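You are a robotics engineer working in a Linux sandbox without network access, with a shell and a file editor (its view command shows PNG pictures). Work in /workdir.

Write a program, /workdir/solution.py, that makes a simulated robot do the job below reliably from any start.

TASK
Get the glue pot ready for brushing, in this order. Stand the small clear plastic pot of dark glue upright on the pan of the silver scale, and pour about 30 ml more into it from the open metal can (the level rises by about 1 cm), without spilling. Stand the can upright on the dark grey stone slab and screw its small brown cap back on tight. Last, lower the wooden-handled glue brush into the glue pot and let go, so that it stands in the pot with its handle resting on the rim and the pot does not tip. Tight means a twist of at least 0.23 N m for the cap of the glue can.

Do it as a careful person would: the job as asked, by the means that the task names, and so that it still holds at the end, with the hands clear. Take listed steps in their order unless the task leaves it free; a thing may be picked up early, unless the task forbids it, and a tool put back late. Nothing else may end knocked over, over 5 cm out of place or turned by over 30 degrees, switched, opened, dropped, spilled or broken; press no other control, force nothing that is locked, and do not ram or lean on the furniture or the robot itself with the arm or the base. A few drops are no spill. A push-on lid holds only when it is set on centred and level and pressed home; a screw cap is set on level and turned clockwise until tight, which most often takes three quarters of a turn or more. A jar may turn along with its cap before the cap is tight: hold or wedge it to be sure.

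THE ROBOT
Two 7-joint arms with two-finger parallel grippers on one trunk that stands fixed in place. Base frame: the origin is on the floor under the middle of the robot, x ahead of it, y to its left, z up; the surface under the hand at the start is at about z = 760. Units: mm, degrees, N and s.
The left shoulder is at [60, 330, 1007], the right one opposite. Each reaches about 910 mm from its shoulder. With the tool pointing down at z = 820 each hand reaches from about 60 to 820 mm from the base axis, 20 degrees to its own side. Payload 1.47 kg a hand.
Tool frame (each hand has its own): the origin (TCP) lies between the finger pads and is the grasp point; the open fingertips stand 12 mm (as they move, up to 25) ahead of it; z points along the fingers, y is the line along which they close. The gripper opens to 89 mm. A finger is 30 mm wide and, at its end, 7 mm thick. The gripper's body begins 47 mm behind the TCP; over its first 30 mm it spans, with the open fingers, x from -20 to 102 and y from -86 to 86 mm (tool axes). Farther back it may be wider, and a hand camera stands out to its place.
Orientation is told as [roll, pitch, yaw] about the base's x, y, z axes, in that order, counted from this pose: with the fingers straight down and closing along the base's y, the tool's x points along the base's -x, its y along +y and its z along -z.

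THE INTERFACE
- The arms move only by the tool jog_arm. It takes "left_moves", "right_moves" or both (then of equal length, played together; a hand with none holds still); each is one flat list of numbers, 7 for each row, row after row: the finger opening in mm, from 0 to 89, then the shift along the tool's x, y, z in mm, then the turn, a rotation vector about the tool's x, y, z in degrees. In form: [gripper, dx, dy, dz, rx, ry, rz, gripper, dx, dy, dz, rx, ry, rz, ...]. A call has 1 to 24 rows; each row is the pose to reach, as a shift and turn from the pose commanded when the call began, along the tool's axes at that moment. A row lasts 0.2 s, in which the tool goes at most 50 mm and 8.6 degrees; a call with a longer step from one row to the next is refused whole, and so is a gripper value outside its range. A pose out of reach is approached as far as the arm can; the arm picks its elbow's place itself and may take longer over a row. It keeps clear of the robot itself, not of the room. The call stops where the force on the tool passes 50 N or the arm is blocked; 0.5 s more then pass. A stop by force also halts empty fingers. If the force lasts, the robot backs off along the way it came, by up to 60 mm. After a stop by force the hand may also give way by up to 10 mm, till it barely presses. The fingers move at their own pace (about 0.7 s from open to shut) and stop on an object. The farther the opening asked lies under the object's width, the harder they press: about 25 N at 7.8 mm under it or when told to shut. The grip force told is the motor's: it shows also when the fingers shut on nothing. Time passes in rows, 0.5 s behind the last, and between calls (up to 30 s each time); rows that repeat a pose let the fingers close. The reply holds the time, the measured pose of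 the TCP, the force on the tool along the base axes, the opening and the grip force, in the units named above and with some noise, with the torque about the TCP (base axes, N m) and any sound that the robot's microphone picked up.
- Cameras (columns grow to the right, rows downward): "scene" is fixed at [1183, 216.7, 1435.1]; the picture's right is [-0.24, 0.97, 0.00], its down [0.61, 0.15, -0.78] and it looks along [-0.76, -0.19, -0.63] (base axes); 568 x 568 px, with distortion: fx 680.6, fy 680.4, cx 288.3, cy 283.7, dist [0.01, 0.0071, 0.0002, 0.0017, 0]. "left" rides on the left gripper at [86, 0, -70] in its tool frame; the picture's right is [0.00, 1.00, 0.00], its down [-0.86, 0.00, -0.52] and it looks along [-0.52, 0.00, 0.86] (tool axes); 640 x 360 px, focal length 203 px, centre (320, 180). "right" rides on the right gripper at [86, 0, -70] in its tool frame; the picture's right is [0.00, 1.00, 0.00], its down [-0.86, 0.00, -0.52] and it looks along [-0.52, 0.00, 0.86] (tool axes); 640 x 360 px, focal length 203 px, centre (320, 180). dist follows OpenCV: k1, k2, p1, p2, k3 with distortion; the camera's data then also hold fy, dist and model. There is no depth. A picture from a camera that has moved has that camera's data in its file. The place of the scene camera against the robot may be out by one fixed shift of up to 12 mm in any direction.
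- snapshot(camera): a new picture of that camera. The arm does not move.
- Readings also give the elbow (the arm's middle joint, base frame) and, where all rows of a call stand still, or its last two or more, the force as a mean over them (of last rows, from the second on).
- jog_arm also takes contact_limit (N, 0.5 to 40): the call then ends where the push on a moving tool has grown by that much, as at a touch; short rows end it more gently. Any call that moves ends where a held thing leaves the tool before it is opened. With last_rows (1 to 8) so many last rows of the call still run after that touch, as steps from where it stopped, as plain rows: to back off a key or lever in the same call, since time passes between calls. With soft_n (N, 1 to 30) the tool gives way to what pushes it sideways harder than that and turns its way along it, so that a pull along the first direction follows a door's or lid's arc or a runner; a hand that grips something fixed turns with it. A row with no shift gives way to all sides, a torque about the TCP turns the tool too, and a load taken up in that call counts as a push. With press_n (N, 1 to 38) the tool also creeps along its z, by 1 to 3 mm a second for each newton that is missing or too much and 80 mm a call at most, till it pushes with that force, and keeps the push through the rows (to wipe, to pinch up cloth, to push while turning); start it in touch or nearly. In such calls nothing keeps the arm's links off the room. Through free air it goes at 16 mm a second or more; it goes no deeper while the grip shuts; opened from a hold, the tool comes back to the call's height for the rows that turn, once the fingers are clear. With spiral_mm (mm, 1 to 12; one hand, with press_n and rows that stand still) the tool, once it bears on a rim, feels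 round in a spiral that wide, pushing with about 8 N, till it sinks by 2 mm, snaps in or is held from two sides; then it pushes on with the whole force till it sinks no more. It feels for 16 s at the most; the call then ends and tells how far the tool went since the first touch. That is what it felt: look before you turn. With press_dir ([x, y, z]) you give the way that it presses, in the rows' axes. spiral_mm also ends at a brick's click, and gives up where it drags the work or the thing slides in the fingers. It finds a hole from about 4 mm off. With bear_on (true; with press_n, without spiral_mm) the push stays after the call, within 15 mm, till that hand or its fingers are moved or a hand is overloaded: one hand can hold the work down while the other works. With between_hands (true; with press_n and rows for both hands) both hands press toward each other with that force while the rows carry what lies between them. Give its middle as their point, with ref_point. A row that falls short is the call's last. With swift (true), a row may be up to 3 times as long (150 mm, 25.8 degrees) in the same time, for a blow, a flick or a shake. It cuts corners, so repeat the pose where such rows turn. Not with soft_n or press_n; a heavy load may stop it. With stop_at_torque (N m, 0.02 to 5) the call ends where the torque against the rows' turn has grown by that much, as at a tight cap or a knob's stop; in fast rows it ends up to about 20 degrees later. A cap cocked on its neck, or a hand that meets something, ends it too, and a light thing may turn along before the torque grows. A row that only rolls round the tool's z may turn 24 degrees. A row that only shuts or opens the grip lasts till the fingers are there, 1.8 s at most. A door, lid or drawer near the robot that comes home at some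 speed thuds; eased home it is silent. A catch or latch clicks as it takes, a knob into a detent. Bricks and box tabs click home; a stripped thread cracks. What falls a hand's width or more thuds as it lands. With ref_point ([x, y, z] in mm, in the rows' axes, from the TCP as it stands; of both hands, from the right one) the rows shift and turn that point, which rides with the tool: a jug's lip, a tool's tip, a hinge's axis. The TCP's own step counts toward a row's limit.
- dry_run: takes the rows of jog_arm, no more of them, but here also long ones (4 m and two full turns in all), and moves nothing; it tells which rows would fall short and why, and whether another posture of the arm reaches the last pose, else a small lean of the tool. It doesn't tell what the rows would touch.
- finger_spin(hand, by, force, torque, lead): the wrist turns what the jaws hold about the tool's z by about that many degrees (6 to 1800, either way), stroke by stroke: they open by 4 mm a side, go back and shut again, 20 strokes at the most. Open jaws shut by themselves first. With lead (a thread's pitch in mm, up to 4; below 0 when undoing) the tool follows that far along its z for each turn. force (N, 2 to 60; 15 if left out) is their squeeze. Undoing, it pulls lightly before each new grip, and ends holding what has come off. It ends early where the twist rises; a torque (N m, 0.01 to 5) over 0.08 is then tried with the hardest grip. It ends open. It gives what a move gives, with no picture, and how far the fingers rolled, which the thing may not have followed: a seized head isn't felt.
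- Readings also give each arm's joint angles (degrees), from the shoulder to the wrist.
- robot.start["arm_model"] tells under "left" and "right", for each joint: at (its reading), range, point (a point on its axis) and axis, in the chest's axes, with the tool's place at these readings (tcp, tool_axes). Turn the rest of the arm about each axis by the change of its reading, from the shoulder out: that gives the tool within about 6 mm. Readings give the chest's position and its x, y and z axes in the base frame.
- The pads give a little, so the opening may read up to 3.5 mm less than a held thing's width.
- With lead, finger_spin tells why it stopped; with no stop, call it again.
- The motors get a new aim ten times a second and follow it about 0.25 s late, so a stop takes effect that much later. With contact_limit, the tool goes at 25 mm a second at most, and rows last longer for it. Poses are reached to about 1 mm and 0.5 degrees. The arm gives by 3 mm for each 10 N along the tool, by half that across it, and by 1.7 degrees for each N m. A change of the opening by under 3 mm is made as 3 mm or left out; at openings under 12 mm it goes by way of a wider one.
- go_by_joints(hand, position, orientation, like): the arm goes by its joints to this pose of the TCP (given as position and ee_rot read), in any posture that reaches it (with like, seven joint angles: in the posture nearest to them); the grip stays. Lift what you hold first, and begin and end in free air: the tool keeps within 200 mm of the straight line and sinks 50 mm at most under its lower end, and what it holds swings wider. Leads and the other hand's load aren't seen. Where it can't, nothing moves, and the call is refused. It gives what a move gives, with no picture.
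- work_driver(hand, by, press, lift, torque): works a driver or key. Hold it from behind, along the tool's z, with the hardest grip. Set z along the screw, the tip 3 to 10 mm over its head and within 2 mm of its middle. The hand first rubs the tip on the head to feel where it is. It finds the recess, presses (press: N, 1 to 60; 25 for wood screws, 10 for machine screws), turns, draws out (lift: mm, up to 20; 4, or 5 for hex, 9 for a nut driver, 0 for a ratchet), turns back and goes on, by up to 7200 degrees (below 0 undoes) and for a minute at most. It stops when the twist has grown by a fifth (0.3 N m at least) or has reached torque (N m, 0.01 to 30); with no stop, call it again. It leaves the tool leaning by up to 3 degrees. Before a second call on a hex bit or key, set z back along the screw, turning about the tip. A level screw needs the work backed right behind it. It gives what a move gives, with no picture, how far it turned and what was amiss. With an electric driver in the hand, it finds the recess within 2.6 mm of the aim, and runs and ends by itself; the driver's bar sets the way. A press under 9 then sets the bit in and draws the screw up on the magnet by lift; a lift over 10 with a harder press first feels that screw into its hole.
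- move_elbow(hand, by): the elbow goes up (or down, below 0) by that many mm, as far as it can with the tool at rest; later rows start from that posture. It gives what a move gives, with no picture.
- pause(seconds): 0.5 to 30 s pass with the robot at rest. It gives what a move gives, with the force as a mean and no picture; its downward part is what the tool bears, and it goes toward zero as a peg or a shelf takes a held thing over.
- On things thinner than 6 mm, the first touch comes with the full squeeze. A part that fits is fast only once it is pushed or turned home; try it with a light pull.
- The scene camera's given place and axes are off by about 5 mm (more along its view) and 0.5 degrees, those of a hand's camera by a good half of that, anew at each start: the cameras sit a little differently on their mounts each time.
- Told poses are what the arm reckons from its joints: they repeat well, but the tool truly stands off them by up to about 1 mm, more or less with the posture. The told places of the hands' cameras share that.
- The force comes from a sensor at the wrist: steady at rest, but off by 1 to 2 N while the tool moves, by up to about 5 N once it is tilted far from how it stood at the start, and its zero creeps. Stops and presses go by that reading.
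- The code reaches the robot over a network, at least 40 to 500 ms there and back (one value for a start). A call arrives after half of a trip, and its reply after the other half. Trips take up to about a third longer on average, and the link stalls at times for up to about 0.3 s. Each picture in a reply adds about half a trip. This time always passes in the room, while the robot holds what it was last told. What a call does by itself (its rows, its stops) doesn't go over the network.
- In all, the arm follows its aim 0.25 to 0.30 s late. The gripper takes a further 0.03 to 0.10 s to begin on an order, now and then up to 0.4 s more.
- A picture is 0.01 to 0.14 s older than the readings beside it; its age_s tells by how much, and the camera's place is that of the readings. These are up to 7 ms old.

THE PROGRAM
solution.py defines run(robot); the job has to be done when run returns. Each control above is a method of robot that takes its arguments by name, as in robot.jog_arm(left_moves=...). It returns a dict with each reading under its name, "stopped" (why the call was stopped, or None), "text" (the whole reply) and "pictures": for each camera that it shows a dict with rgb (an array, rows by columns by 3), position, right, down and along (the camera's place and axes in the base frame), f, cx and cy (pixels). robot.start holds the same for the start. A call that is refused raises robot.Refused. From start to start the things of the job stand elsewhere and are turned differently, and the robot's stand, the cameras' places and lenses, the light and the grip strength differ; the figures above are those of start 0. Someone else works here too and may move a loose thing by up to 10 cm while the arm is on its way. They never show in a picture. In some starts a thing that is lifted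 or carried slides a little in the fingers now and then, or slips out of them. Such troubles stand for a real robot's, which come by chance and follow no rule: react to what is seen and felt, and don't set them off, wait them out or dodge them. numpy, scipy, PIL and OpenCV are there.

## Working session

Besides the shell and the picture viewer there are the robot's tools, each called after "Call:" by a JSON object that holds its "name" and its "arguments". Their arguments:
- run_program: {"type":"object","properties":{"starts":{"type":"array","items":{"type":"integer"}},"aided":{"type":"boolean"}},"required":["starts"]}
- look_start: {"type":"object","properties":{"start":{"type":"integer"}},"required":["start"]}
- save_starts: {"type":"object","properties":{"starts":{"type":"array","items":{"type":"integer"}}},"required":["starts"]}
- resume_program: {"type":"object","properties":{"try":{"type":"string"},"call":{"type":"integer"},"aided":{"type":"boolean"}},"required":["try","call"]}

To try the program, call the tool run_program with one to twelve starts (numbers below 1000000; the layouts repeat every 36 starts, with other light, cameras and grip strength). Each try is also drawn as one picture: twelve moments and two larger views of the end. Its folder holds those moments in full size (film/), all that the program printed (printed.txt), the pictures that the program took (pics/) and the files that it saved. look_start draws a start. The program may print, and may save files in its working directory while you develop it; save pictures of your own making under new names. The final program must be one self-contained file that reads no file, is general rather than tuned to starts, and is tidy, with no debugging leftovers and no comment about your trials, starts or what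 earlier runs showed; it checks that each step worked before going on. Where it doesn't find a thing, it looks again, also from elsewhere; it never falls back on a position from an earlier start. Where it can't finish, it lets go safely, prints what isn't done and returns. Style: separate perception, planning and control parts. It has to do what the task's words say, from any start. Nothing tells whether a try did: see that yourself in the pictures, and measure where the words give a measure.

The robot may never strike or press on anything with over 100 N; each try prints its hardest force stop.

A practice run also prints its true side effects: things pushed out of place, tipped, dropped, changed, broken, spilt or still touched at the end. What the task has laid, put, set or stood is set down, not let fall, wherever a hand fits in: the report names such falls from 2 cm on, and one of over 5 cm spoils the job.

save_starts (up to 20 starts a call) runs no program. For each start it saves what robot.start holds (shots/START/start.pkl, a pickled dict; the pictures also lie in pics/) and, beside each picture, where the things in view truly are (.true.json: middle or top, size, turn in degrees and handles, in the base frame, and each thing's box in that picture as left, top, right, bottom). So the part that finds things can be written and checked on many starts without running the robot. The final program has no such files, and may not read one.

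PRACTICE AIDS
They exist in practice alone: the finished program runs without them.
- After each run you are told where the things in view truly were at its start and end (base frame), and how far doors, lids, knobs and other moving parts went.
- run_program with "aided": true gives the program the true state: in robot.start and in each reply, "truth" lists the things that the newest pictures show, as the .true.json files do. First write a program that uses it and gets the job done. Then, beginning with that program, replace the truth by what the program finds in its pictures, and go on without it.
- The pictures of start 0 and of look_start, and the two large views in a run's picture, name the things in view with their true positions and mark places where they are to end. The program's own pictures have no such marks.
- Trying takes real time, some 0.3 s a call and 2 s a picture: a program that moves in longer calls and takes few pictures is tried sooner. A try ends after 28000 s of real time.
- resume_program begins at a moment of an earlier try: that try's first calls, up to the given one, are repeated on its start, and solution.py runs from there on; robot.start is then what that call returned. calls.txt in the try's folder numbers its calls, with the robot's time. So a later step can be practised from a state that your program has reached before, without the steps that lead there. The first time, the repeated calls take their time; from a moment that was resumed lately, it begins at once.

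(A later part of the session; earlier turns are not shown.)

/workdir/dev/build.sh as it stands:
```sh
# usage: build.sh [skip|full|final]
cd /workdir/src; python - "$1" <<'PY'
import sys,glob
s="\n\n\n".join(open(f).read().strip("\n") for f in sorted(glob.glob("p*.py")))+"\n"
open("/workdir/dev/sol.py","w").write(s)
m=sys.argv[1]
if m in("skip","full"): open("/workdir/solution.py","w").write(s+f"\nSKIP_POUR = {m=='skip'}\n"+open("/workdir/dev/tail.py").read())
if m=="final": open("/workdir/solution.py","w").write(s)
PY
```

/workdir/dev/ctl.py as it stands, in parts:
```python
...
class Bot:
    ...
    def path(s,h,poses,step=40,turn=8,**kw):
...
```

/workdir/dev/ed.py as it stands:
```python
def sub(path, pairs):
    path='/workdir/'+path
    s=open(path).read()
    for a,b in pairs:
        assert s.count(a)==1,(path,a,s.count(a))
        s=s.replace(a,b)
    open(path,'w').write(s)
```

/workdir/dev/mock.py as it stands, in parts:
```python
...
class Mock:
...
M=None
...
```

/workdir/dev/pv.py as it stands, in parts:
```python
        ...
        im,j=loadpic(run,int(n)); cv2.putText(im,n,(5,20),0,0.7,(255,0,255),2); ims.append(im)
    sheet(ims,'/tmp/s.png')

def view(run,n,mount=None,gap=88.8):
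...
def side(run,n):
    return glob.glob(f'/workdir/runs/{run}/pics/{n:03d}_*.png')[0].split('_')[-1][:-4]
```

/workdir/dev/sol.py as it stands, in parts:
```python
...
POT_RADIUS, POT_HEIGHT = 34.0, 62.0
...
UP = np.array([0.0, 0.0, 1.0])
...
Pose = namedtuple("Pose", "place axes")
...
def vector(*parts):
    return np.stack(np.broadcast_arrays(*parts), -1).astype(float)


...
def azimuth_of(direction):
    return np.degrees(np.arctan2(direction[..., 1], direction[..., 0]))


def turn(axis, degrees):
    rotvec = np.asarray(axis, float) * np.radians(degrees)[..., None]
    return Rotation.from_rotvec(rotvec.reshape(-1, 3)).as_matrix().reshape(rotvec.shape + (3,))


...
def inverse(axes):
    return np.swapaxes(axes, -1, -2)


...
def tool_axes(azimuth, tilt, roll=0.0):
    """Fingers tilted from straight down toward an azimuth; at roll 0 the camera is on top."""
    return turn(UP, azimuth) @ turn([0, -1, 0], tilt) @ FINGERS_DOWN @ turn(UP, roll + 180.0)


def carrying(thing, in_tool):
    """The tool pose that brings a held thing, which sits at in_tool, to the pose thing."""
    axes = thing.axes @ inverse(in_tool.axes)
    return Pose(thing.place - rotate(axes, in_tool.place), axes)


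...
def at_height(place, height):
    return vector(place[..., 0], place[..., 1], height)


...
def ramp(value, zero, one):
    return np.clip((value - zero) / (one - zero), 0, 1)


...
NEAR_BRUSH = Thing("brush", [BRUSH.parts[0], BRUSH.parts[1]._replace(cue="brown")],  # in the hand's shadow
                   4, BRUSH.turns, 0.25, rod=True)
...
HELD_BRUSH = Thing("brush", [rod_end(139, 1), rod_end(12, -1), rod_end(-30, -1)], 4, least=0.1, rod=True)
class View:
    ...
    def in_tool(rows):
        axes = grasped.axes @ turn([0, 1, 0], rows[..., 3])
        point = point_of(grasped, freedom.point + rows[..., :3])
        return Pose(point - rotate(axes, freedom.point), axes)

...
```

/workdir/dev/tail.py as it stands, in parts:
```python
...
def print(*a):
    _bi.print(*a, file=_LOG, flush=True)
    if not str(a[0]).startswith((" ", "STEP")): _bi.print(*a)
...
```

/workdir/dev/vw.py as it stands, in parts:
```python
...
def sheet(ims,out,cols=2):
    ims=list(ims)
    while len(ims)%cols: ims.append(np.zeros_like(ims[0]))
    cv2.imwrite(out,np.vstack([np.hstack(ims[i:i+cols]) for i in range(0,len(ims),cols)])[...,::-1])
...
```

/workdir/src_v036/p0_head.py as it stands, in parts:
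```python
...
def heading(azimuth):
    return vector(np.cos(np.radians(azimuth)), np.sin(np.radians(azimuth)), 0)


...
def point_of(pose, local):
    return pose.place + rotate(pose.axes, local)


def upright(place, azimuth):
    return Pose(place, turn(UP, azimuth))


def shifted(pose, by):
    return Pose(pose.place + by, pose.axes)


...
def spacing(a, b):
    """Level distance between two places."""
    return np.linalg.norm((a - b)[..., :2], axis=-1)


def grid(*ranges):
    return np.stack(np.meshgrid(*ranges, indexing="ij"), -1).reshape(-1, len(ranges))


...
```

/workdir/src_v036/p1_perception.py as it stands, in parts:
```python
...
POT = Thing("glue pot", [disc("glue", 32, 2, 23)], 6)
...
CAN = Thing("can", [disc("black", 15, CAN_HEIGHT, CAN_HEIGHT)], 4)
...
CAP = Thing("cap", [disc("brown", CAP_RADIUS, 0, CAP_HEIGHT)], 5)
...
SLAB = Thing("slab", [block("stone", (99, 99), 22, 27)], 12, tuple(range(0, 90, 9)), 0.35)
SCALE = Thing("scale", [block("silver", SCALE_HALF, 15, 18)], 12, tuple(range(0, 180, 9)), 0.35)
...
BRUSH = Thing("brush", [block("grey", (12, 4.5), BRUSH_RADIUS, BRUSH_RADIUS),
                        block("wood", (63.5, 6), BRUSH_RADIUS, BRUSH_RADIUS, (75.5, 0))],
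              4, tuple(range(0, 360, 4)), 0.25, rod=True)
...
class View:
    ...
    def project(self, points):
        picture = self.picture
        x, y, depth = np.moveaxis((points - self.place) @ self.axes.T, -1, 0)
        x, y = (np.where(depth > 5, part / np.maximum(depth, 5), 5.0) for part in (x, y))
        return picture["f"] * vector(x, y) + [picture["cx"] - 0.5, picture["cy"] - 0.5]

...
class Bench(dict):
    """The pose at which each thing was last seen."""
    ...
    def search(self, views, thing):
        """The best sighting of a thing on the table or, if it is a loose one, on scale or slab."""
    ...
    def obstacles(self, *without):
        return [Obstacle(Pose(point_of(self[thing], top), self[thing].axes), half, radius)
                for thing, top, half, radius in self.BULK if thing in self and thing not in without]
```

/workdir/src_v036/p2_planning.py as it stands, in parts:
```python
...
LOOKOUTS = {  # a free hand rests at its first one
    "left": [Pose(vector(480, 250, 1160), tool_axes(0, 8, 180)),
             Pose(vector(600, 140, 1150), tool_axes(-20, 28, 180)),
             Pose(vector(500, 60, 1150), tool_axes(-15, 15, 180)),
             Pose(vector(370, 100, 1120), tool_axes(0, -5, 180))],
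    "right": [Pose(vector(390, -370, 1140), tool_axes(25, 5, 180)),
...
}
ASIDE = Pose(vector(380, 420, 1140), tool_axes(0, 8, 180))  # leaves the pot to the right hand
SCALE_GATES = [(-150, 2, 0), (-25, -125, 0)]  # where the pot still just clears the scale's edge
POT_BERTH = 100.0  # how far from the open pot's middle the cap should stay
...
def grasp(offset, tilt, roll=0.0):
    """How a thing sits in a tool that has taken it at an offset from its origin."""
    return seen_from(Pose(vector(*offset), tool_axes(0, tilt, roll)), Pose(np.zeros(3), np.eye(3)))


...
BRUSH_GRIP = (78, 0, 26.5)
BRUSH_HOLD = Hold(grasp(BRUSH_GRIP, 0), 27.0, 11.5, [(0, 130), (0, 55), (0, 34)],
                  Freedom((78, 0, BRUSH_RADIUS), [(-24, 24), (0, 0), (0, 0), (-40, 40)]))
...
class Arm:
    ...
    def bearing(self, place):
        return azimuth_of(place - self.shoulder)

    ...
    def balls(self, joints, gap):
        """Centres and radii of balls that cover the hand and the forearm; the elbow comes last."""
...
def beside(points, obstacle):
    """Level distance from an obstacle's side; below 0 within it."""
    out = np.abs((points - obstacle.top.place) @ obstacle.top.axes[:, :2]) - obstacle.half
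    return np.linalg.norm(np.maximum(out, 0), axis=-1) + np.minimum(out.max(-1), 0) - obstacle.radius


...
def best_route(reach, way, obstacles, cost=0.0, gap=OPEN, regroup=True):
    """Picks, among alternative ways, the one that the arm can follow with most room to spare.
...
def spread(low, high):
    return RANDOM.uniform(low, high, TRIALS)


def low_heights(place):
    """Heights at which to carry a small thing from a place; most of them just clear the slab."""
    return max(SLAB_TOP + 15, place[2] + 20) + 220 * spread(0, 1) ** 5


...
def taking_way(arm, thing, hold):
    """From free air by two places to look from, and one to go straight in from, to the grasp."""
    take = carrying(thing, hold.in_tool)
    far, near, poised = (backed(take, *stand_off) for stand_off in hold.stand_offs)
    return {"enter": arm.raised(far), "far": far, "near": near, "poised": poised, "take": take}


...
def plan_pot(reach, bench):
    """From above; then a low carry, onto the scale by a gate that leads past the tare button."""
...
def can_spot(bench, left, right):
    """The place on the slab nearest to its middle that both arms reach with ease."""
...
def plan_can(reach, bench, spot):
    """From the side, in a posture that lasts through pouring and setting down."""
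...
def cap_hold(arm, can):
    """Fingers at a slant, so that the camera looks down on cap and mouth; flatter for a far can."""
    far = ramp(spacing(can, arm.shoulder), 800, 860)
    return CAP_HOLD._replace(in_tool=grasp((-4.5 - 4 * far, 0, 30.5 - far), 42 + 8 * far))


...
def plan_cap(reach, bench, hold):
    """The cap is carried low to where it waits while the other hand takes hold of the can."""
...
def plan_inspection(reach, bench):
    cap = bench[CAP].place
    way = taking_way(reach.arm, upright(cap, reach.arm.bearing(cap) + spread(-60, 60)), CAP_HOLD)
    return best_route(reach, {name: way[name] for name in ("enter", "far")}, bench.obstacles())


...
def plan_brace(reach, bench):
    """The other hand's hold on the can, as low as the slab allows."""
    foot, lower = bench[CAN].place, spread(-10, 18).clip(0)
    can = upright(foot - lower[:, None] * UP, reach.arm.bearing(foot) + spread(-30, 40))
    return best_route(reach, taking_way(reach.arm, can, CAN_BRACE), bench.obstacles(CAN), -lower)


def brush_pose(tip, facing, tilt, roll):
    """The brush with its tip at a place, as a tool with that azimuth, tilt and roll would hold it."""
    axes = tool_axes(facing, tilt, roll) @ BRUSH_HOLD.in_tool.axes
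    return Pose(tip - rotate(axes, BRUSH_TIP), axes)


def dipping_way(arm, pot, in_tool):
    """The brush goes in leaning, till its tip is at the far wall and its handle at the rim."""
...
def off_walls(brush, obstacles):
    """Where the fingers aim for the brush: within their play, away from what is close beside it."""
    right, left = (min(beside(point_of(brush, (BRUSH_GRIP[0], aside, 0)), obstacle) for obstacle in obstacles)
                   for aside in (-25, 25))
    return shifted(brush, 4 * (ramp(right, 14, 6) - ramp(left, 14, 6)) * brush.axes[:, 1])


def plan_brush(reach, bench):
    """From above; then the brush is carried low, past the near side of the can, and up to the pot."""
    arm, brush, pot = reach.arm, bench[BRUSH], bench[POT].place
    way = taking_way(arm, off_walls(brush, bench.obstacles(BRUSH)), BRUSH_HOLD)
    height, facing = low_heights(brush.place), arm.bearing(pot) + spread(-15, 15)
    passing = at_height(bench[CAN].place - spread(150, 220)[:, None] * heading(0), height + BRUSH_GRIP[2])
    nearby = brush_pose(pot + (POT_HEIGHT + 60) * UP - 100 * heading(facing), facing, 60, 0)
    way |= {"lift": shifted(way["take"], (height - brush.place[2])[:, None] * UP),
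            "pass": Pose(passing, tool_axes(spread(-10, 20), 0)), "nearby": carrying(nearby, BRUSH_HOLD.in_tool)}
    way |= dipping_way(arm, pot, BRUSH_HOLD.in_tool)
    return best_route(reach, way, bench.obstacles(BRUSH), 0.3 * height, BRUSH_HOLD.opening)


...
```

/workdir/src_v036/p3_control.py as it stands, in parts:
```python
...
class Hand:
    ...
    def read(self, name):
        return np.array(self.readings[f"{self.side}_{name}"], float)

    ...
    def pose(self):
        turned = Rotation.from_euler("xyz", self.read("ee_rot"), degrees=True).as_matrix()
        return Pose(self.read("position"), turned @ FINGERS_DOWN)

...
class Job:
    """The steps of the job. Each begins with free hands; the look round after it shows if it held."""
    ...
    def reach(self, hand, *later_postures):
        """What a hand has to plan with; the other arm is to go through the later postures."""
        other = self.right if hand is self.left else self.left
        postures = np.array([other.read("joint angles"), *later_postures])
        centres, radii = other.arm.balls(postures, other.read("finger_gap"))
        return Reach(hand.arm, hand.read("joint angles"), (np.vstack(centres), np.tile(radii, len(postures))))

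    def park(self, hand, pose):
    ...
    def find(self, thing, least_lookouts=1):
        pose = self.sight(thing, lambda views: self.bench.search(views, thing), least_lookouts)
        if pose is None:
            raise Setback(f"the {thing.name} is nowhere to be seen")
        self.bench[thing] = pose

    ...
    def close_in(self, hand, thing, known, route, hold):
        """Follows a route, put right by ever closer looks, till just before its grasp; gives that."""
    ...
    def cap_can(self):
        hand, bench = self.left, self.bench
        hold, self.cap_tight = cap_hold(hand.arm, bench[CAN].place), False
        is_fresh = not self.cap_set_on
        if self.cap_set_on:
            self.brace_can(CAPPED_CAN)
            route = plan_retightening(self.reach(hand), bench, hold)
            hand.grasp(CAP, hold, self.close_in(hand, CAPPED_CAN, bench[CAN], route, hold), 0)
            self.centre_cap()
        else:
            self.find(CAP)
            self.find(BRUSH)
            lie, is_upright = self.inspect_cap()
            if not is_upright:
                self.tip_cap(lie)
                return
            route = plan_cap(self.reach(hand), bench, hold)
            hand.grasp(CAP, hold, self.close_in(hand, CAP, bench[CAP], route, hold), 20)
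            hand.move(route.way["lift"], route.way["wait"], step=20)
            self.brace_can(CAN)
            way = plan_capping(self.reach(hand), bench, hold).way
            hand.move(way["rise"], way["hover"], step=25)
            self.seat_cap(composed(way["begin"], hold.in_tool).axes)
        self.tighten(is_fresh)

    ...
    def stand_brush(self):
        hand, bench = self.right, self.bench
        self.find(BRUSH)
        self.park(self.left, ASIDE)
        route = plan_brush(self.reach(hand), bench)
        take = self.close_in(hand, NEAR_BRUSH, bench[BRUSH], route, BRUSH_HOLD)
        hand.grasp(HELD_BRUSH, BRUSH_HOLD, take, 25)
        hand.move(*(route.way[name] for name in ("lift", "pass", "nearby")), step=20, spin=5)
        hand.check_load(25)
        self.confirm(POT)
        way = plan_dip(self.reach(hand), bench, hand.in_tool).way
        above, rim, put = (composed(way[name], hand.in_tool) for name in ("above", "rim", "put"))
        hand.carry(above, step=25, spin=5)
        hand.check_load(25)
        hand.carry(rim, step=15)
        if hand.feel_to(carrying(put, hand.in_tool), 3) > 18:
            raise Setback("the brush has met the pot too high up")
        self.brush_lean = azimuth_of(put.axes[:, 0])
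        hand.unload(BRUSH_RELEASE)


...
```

```bash
cd /workdir; cat > dev/moved.py <<'E'
"""Whether each step has a plan when one thing has been moved by 10 cm."""
import sys; sys.path.insert(0,'/workdir/dev')
import mock; from mock import *
from multiprocessing import Pool
warnings.simplefilter('ignore')
def outline(W,t):
    pts=[]
    if t is CAP: return W[t].place+heading(np.arange(0,360,20.))*19
    for thing,top,half,rad in Bench.BULK:
        if thing is t:
            g=grid(np.linspace(-1,1,21),np.linspace(-1,1,21),[0])*[*half,0]
            pts.append((point_of(W[t],g+top)[:,None]+heading(np.arange(0,360,45.))*rad).reshape(-1,3))
    return np.vstack(pts)
def free(W,t,ignore):
    o=outline(W,t); B=Bench(W)
    if CAP in W and t is not CAP and CAP not in ignore and spacing(o,W[CAP].place).min()<22: return False
    return all(beside(o,ob).min()>4 for ob in B.obstacles(t,*ignore))
def case(args):
    n,name,az,d=args; t=globals()[name]
    sol.RANDOM=np.random.default_rng(n); mock.M=M=Mock(n); job=Job(M); B=job.bench; B.update(M.W)
    for h in job.hands: job.park(h,LOOKOUTS[h.side][0])
    L,R=job.hands
    def pot_on(): B[POT]=upright(point_of(B.pan,[-10,-10,0]),0)
    def can_on(): B[CAN]=upright(can_spot(B,L.arm,R.arm),0)
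    if t in(CAN,CAP,BRUSH): pot_on()
    if t in(CAP,BRUSH): can_on()
    B[t]=shifted(B[t],d*heading(az))
    if not free(B,t,[CAP] if t is BRUSH else []): return None
    out=[]
    def go(tag,f):
        try: r=f(); r=r[0] if isinstance(r,tuple) and not isinstance(r,Route) else r; out.append((tag,r.room))
        except Setback: out.append((tag,-99))
    if t in(POT,SCALE): go('pot',lambda:sol.plan_pot(job.reach(L),B))
    pot_on()
    if t in(CAN,SCALE,SLAB): go('can',lambda:sol.plan_can(job.reach(R),B,can_spot(B,L.arm,R.arm)))
    can_on()
    if t in(CAP,): go('insp',lambda:sol.plan_inspection(job.reach(L),B))
    if t in(CAP,SLAB): go('cap',lambda:sol.plan_cap(job.reach(L),B,cap_hold(L.arm,B[CAN].place)))
    if t in(SLAB,): go('brace',lambda:sol.plan_brace(job.reach(R),B))
    if t in(BRUSH,SCALE): job.park(L,ASIDE); go('brush',lambda:sol.plan_brush(job.reach(R),B))
    return n,name,az,B[t].place[:2],out
if __name__=='__main__':
    cases=[(n,name,az,float(sys.argv[3]) if len(sys.argv)>3 else 100.) for name in sys.argv[2].split(',') for n in eval(sys.argv[1]) for az in range(0,360,45)]
    with Pool(2) as P: R=[r for r in P.map(case,cases,1) if r]
    for name in sys.argv[2].split(','):
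        rs=[r for r in R if r[1]==name]; bad=[r for r in rs if min(x for _,x in r[4])<0]
        print(name,len(rs),'cases;',sum(min(x for _,x in r[4])<-90 for r in rs),'without a plan')
        for n,_,az,p,out in bad: print('  ',n,az,p,' '.join(f'{k} {x:.0f}' for k,x in out))
E
sh dev/build.sh none; time OMP_NUM_THREADS=1 python dev/moved.py "[0,9,10,11,12,13,14,18,19,24,27,32]" BRUSH,POT,CAP
```

```text
BRUSH 88 cases; 6 without a plan
   10 0 [ 691. -180.] brush -99
   11 0 [ 691. -180.] brush -99
   14 0 [ 691. -180.] brush -99
   14 45 [ 662. -109.] brush -99
   27 0 [ 691. -280.] brush -99
   32 0 [ 691. -230.] brush -99
POT 64 cases; 0 without a plan
   24 270 [558. 210.] pot -2
CAP 84 cases; 7 without a plan
   9 180 [ 380. -280.] insp -12 cap -99
   9 225 [ 409. -351.] insp -99 cap -99
   12 270 [ 380. -330.] insp -99 cap -99
   13 180 [ 330. -280.] insp -9 cap -99
   13 225 [ 359. -351.] insp -99 cap -99
   13 270 [ 430. -380.] insp -99 cap -99
   19 225 [ 409. -301.] insp -3 cap -2
   24 225 [ 309. -301.] insp 15 cap -5
   24 270 [ 380. -330.] insp -99 cap -99
   27 315 [ 601. -351.] insp 30 cap -13
real	6m45.102s
user	12m51.335s
sys	0m25.441s
```

```bash
cd /workdir; time OMP_NUM_THREADS=1 python dev/moved.py "[0,9,10,12,13,14,19,27]" CAN,SLAB,SCALE
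```

```text
CAN 41 cases; 0 without a plan
SLAB 37 cases; 14 without a plan
   10 0 [943. -29.] can 17 cap -99 brace -99
   10 315 [ 914. -100.] can 32 cap -99 brace 24
   12 0 [948.  78.] can -99 cap 14 brace -99
   12 45 [919. 149.] can -99 cap 17 brace -99
   13 0 [959.  -1.] can -99 cap -99 brace -99
   13 45 [930.  70.] can -99 cap 11 brace -99
   13 315 [930. -72.] can 38 cap -99 brace 25
   14 0 [927.  11.] can 27 cap -99 brace 19
   19 0 [1008.   77.] can -99 cap -99 brace -99
   19 45 [979. 148.] can -99 cap -99 brace -99
   19 90 [908. 177.] can -99 cap 18 brace -99
   19 270 [908. -23.] can 38 cap -99 brace 22
   19 315 [979.   6.] can -99 cap -99 brace -99
   27 315 [ 848. -193.] can 34 cap -99 brace 21
SCALE 39 cases; 11 without a plan
   9 0 [750. 170.] pot -99 can 35 brush 43
   10 0 [800. 270.] pot -99 can -99 brush -99
   10 45 [771. 341.] pot -99 can -99 brush -99
   10 90 [700. 370.] pot 47 can -99 brush -99
   10 315 [771. 199.] pot -99 can 35 brush 32
   14 0 [800. 270.] pot -99 can -99 brush -99
   14 45 [771. 341.] pot -99 can -99 brush -99
   14 90 [700. 370.] pot 49 can -99 brush -99
   27 0 [800. 170.] pot -99 can 40 brush 40
   27 45 [771. 241.] pot -99 can 28 brush 7
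   27 315 [771.  99.] pot -99 can 40 brush 39
real	4m42.874s
user	8m57.479s
sys	0m18.011s
```

```bash
cd /workdir; grep -l "scale has been moved" runs/*/printed.txt; grep -c "not where" runs/*/printed.txt | grep -v ":0"; f=$(grep -l "scale has been moved" runs/*/printed.txt); head -c 1500 $f
```

```text
runs/016_start1/printed.txt
runs/023_start63/printed.txt:26
runs/032_start31416/printed.txt:8
runs/032_start8024/printed.txt:1
   route enter room 49 q[  79  -26  -49  101  -23   89 -150]
    5 t5 go_ l [ 480.2  249.9 1160. ] q[  77  -25  -48  101  -22   89 -151] F[ 0.1 -0.2  0.5] Tz 0.02,0.0 gap 88.7/0.0   
   route enter room 49 q[ 105  -78  -35  110  -54  129 -150]
    6 t8 go_ r [ 390.3 -370.7 1140.1] q[ 102  -77  -36  110  -52  127 -152] F[ 0.   0.  -0.2] Tz 0.0,0.01 gap 88.7/0.0   
   v8 n4 L760 wNone scale at [666.2 220.3 778. ] err [-1.8  0.3  0. ] true tilt None yaw -90.0 az -1 score 0.98
   v8 n4 L760 wNone slab at [772.2 -72.5 790. ] err [-1.8  0.5  1. ] true tilt None yaw 158.0 az 68 score 0.87
   v8 n4 L760 wNone glue pot at [476.7 112.6 791. ] err [-0.3 -1.4  0. ] true tilt 0 yaw 164.0 az 0 score 0.86
   v8 n4 L790 w120 glue pot at [652.8  40.5 821. ] err [175.8 -73.5  30. ] true tilt 0 yaw 164.0 az 0 score 0.21
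   v8 n4 L760 wNone can at [555.8 -66.1 843. ] err [-3.2  4.9  0. ] true tilt 0 yaw 103.0 az 0 score 0.58
   v8 n4 L790 w120 can at [ 743.3 -140.6  873. ] err [184.3 -69.6  30. ] true tilt 0 yaw 103.0 az 0 score 0.33
STEP stand_pot real 15
   route leave room 48 q[ 127  -38  -76  103  -37   88 -125]
    9 t13 go_ l [ 476.2  112.3 1049.9] q[ 126  -37  -76  103  -36   87 -125] F[-0.1 -0.3  0.4] Tz -0.01,0.0 gap 88.7/0.1   
   10 t15 jog l [476.5 112.6 948.2] q[ 127  -40  -84  116  -41   74 -122] F[-0.6 -0.6  0.1] Tz 0.0,-0.01 gap 88.7/0.0   
   v11 n1 L760 w48 glue pot at [477.  114.8 791. ] err [-0.   0.8  0. ] true tilt 0 yaw 164.0 az 0 score 0.74
   12 t18 jog l [476.2 114.9 86
```

```bash
cd /workdir; grep -n -B6 -A8 "scale has been moved" runs/016_start1/printed.txt | cut -c1-170; echo; cat runs/032_start8024/printed.txt; cat runs/032_start31416/printed.txt | head -20; cat > /tmp/err.py <<'E'
import re,glob
# moved things in the logged runs: a true place that differs from the start
for f in sorted(glob.glob('/workdir/runs/*/printed.txt')):
    first={}
    for l in open(f):
        m=re.search(r'wNone (scale|slab|brush|cap) at \[\s*(-?[\d.]+)\s+(-?[\d.]+).*score ([\d.]+)',l)
        if m and float(m[4])>.45:
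            k=m[1]; p=(float(m[2]),float(m[3]))
            if k in first and k in('scale','slab') and max(abs(p[0]-first[k][0]),abs(p[1]-first[k][1]))>25: print(f.split('/')[3],k,first[k],p); first[k]=p
            first.setdefault(k,p)
E
python /tmp/err.py
```

```text
18-   14 t19 jog l [475.7 114.7 848.5] q[ 133  -44  -98  123  -51   62 -118] F[-0.1  0.   0.1] Tz -0.01,0.0 gap 88.7/0.0   
19-   15 t22 jog l [475.6 114.9 798. ] q[ 138  -47 -106  124  -57   57 -115] F[ 0.  -0.1  0.2] Tz 0.0,-0.01 gap 88.7/0.0 {'contact_limit': 5}  
20-   16 t24 jog l [475.6 114.9 798.3] q[ 138  -47 -106  124  -57   57 -115] F[0.  0.  0.2] Tz 0.0,-0.01 gap 68.0/28.0   
21-   17 t26 jog l [475.8 115.9 832.4] q[ 134  -45 -100  124  -53   60 -117] F[ 0.  -0.2 -1.2] Tz 0.0,-0.01 gap 68.0/27.9   
22-   v18 HELD glue pot at [475.8 115.9 823.6] err [-1.2  0.9 -1.4] true tilt 0 yaw 164.0 moved [0.  0.  1.8] pivot [0. 0. 0.] score 0.71
23-   v20 n2 L760 w120 scale at [641.3 207.  778. ] err [-26.7 -13.    0. ] true tilt None yaw -90.0 az 170 score 0.38
24:Setback: the scale has been moved.
25-   21 t32 jog l [475.9 115.1 798. ] q[ 138  -47 -105  124  -57   57 -115] F[0.2 0.  0.5] Tz 0.01,0.0 gap 68.0/28.0 {'contact_limit': 4} stopped in row 11 (left hand): 
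26-   22 t33 jog l [475.9 115.1 797.9] q[ 138  -47 -105  124  -57   57 -115] F[-0.1 -0.1  0.1] Tz 0.01,0.0 gap 88.7/0.0   
27-   23 t35 jog l [474.9 115.8 868.3] q[ 131  -44  -94  122  -50   64 -118] F[ 0.  -0.1  0. ] Tz 0.0,-0.02 gap 88.7/0.1   
28-   24 t37 jog l [ 476.2  115.2 1050.2] q[ 126  -37  -76  103  -35   87 -126] F[ 0.1 -0.1 -0.1] Tz 0.0,0.0 gap 88.7/0.1   
29-   route enter room 49 q[ 105  -45  -55   99  -43  102 -135]
30-   25 t40 go_ l [ 479.6  250.3 1160.2] q[ 102  -43  -55   99  -41  100 -136] F[0.  0.1 0.1] Tz 0.01,-0.01 gap 88.7/0.0   
31-   v27 n2 L760 wNone scale at [667.3 222.  778. ] err [-0.7  2.   0. ] true tilt None yaw -90.0 az 0 score 0.78
32-   v27 n2 L760 wNone slab at [773.1 -70.8 790. ] err [-0.9  2.2  1. ] true tilt None yaw 158.0 az 68 score 0.84

Setback: the can is not where it was.
Setback: the robot refused a move: it found no way there; nothing moved.
Done: the pot has had 32 ml of glue.
Setback: the can is not where it was.
Setback: the can is not where it was.
Setback: the can is not where it was.
Setback: the can is not where it was.
Setback: the can is not where it was.
Setback: the can is not where it was.
Setback: the can is not where it was.
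Setback: the can is not where it was.
Setback: the cap hasn't gone over the neck.
While clearing the hands: the left hand didn't get there: it fell short.
Done: the pot has had 29 ml of glue.
```

```bash
cd /workdir; python - <<'E'
import sys; sys.path.insert(0,'dev')
from ed import sub
sub('src/p2_planning.py',[
('''ASIDE = Pose(vector(380, 420, 1140), tool_axes(0, 8, 180))  # leaves the pot to the right hand
''','''ASIDE = {  # where a hand leaves its own side of the bench to the other one
    "left": Pose(vector(380, 420, 1140), tool_axes(0, 8, 180)),
    "right": Pose(vector(300, -600, 1160), tool_axes(0, 5, 180)),
}
'''),
('''def plan_brush(reach, bench):
    """From above; then the brush is carried low, past the near side of the can, and up to the pot."""
    arm, brush, pot = reach.arm, bench[BRUSH], bench[POT].place
    way = taking_way(arm, off_walls(brush, bench.obstacles(BRUSH)), BRUSH_HOLD)
    height, facing = low_heights(brush.place), arm.bearing(pot) + spread(-15, 15)
    passing = at_height(bench[CAN].place - spread(150, 220)[:, None] * heading(0), height + BRUSH_GRIP[2])
    nearby = brush_pose(pot + (POT_HEIGHT + 60) * UP - 100 * heading(facing), facing, 60, 0)
    way |= {"lift": shifted(way["take"], (height - brush.place[2])[:, None] * UP),
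            "pass": Pose(passing, tool_axes(spread(-10, 20), 0)), "nearby": carrying(nearby, BRUSH_HOLD.in_tool)}
    way |= dipping_way(arm, pot, BRUSH_HOLD.in_tool)
    return best_route(reach, way, bench.obstacles(BRUSH), 0.3 * height, BRUSH_HOLD.opening)
''','''def brush_hold(arm, brush):
    """Fingers straight down; for a far brush they slant away from the arm, along the handle."""
    away = point_of(brush, BRUSH_GRIP) - arm.shoulder
    far = ramp(spacing(away, 0), 650, 730) * heading(azimuth_of(away)) @ brush.axes[:, 0]
    return BRUSH_HOLD._replace(in_tool=grasp(BRUSH_GRIP + 3.5 * abs(far) * UP, 20 * far),
                               stand_offs=[(abs(far) * up / 3, up) for _, up in BRUSH_HOLD.stand_offs])


def plan_brush(reach, bench, hold):
    """From above; then the brush is carried low, past the near side of the can, and up to the pot."""
    arm, brush, pot = reach.arm, bench[BRUSH], bench[POT].place
    way = taking_way(arm, off_walls(brush, bench.obstacles(BRUSH)), hold)
    height, facing = low_heights(brush.place), arm.bearing(pot) + spread(-15, 15)
    passing = at_height(bench[CAN].place - spread(150, 220)[:, None] * heading(0), height + BRUSH_GRIP[2])
    nearby = brush_pose(pot + (POT_HEIGHT + 60) * UP - 100 * heading(facing), facing, 60, 0)
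    way |= {"lift": shifted(way["take"], (height - brush.place[2])[:, None] * UP),
            "pass": Pose(passing, turn(UP, spread(-10, 20)) @ inverse(hold.in_tool.axes)),
            "nearby": carrying(nearby, hold.in_tool)}
    way |= dipping_way(arm, pot, hold.in_tool)
    return best_route(reach, way, bench.obstacles(BRUSH), 0.3 * height, hold.opening)
''')])
sub('src/p3_control.py',[
('''        self.park(self.left, ASIDE)
        route = plan_brush(self.reach(hand), bench)
        take = self.close_in(hand, NEAR_BRUSH, bench[BRUSH], route, BRUSH_HOLD)
        hand.grasp(HELD_BRUSH, BRUSH_HOLD, take, 25)
''','''        self.park(self.left, ASIDE["left"])
        hold = brush_hold(hand.arm, bench[BRUSH])
        route = plan_brush(self.reach(hand), bench, hold)
        hand.grasp(HELD_BRUSH, hold, self.close_in(hand, NEAR_BRUSH, bench[BRUSH], route, hold), 25)
'''),
('''            self.find(BRUSH)
            lie, is_upright''','''            self.find(BRUSH)
            if spacing(bench[CAP].place, self.right.pose.place) < 120:
                self.park(self.right, ASIDE["right"])
            lie, is_upright''')])
sub('dev/moved.py',[("job.park(L,ASIDE); go('brush',lambda:sol.plan_brush(job.reach(R),B))","job.park(L,ASIDE['left']); go('brush',lambda:sol.plan_brush(job.reach(R),B,brush_hold(R.arm,B[BRUSH])))"),
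("    if t in(CAP,): go('insp'","    if t is CAP and spacing(B[CAP].place,R.pose.place)<120: job.park(R,ASIDE['right'])\n    if t in(CAP,): go('insp'"),
("min(x for _,x in r[4])<0]","min(x for _,x in r[4])<12]")])
E
sh dev/build.sh none; python - <<'E'
import sys; sys.path.insert(0,'/workdir/dev')
from sol import *
print(np.abs(tool_axes(13,0)-turn(UP,13)@inverse(BRUSH_HOLD.in_tool.axes)).max())
E
time OMP_NUM_THREADS=1 python dev/moved.py "[9,10,11,12,13,14,19,24,27,32]" BRUSH,CAP
```

```text
0.0
BRUSH 73 cases; 0 without a plan
CAP 70 cases; 18 without a plan
   9 180 [ 380. -280.] insp -99 cap -99
   9 225 [ 409. -351.] insp -99 cap -99
   9 270 [ 480. -380.] insp -99 cap -99
   12 225 [ 309. -301.] insp -99 cap -99
   12 270 [ 380. -330.] insp -99 cap -99
   12 315 [ 451. -301.] insp -99 cap -99
   13 180 [ 330. -280.] insp -99 cap -99
   13 225 [ 359. -351.] insp -99 cap -99
   13 270 [ 430. -380.] insp -99 cap -99
   13 315 [ 501. -351.] insp -12 cap -99
   19 225 [ 409. -301.] insp -99 cap -99
   19 270 [ 480. -330.] insp -5 cap -99
   24 225 [ 309. -301.] insp -99 cap -99
   24 270 [ 380. -330.] insp -99 cap -99
   24 315 [ 451. -301.] insp -12 cap -99
   27 180 [ 430. -280.] insp -99 cap -99
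   27 225 [ 459. -351.] insp -99 cap -99
   27 315 [ 601. -351.] insp 30 cap -13
   32 225 [ 459. -301.] insp -8 cap -99
real	3m56.775s
user	7m30.933s
sys	0m15.561s
```

```bash
cd /workdir; cat > /tmp/dbg.py <<'E'
import sys; sys.path.insert(0,'/workdir/dev')
import mock; from mock import *
warnings.simplefilter('ignore')
def room(f):
    try: return round(f().room)
    except Setback: return -99
n=13
for aside in (None,Pose(vector(300,-600,1160),tool_axes(0,5,180)),Pose(vector(250,-650,1200),tool_axes(-60,20,180)),Pose(vector(330,-620,1160),tool_axes(-45,8,180)),'gone'):
    sol.RANDOM=np.random.default_rng(n); mock.M=M=Mock(n); job=Job(M); B=job.bench; B.update(M.W); L,R=job.hands
    for h in job.hands: job.park(h,LOOKOUTS[h.side][0])
    B[POT]=upright(point_of(B.pan,[-10,-10,0]),0); B[CAN]=upright(can_spot(B,L.arm,R.arm),0)
    if isinstance(aside,Pose): job.park(R,aside)
    c,r=R.arm.balls(R.read('joint angles')[None],89); print('aside',R.pose.place,'elbow',c[0,-1],'q',R.read('joint angles'))
    reach=job.reach(L)
    if aside=='gone': reach=reach._replace(other_arm=(reach.other_arm[0]+1e3,reach.other_arm[1]))
    for p in ((430,-280),(330,-280),(359,-351),(430,-380),(501,-351)):
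        B[CAP]=upright(vector(*p,760),0); print('  ',p,room(lambda:sol.plan_inspection(reach,B)),room(lambda:sol.plan_cap(reach,B,cap_hold(L.arm,B[CAN].place))),flush=True)
E
python /tmp/dbg.py
```

```text
aside [ 390. -370. 1140.] elbow [ 162. -591. 1109.] q [ 105.  -78.  -35.  110.  -54.  129. -150.]
   (430, -280) 46 18
   (330, -280) -9 -99
   (359, -351) -99 -99
   (430, -380) -99 -99
   (501, -351) 35 13
aside [ 300. -600. 1160.] elbow [ 331. -317. 1129.] q [   9.   74. -144.  100.   61.  138.   70.]
   (430, -280) -99 -99
   (330, -280) -99 -99
   (359, -351) -99 -99
   (430, -380) -99 -99
   (501, -351) -13 -99
aside [ 250. -650. 1200.] elbow [  -4. -606. 1097.] q [  73.  -82.  -21.  105.  -78.  144. -118.]
   (430, -280) 48 18
   (330, -280) 48 18
   (359, -351) 46 18
   (430, -380) 44 18
   (501, -351) 46 18
aside [ 330. -620. 1160.] elbow [  36. -609. 1107.] q [  79.  -79.  -33.   99.  -70.  137. -124.]
   (430, -280) 48 18
   (330, -280) 48 18
   (359, -351) 46 18
   (430, -380) 44 18
   (501, -351) 46 18
aside [ 390. -370. 1140.] elbow [ 162. -591. 1109.] q [ 105.  -78.  -35.  110.  -54.  129. -150.]
   (430, -280) 48 18
   (330, -280) 48 18
   (359, -351) 47 18
   (430, -380) 44 18
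   (501, -351) 46 18
```

```bash
cd /workdir; python - <<'E'
import sys; sys.path.insert(0,'dev')
from ed import sub
sub('src/p2_planning.py',[("Pose(vector(300, -600, 1160), tool_axes(0, 5, 180))","Pose(vector(330, -620, 1160), tool_axes(-45, 8, 180))")])
E
sh dev/build.sh none; cat > /tmp/fan.py <<'E'
import sys; sys.path.insert(0,'/workdir/dev')
from pv import *; import sol
ims=[]
for run in ('036_start158','036_start153','036_start110','036_start112'):
    v=view(run,9 if side(run,9)=='right' else 8); im=v.picture['rgb'].copy()
    for y in range(-1200,-399,100):
        for x in range(300,701,100):
            p=v.project(sol.vector(x,y,760.)); cv2.circle(im,tuple(np.int32(p)),2,(255,0,255),-1)
        cv2.putText(im,str(y),tuple(np.int32(v.project(sol.vector(330,y,760.)))),0,0.35,(0,0,255),1)
    ims.append(im)
sheet(ims,'/tmp/s.png')
E
python /tmp/fan.py; time OMP_NUM_THREADS=1 python dev/moved.py "[9,10,12,13,19,24,27,32]" CAP
```

```text
CAP 56 cases; 0 without a plan
   27 315 [ 601. -351.] insp 30 cap -13
real	1m40.664s
user	3m9.773s
sys	0m7.365s
```

View /tmp/s.png

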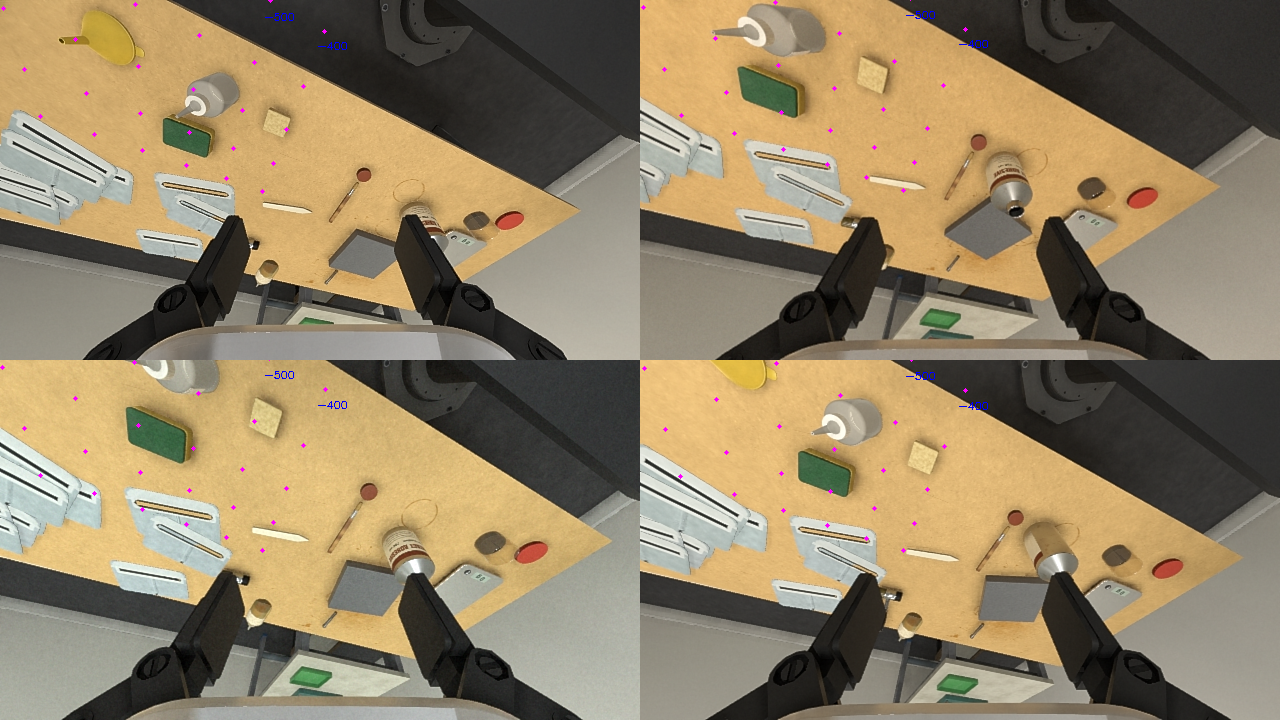

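```bash
cd /workdir; cat > /tmp/dbg.py <<'E'
import sys; sys.path.insert(0,'/workdir/dev')
import mock; from mock import *
warnings.simplefilter('ignore')
def room(f):
    try: return round(f().room)
    except Setback: return -99
n=27
sol.RANDOM=np.random.default_rng(n); mock.M=M=Mock(n); job=Job(M); B=job.bench; B.update(M.W); L,R=job.hands
for h in job.hands: job.park(h,LOOKOUTS[h.side][0])
B[POT]=upright(point_of(B.pan,[-10,-10,0]),0); B[CAN]=upright(can_spot(B,L.arm,R.arm),0)
for aside in (0,1):
    if aside: job.park(R,ASIDE['right'])
    reach=job.reach(L)
    for p in ((601,-351),(570,-370),(620,-320),(530,-380),(560,-340)):
        B[CAP]=upright(vector(*p,760),0); print(aside,p,round(spacing(B[CAP].place,L.arm.shoulder)),[room(lambda:sol.plan_cap(reach,B,cap_hold(L.arm,B[t].place))) for t in (CAN,CAP)],flush=True)
E
python /tmp/dbg.py
```

```text
0 (601, -351) 870 [-99, 11]
0 (570, -370) 866 [6, 12]
0 (620, -320) 858 [17, 11]
0 (530, -380) 851 [18, 13]
0 (560, -340) 836 [18, 16]
1 (601, -351) 870 [-99, 11]
1 (570, -370) 866 [5, 11]
1 (620, -320) 858 [18, 13]
1 (530, -380) 851 [17, 13]
1 (560, -340) 836 [17, 16]
```

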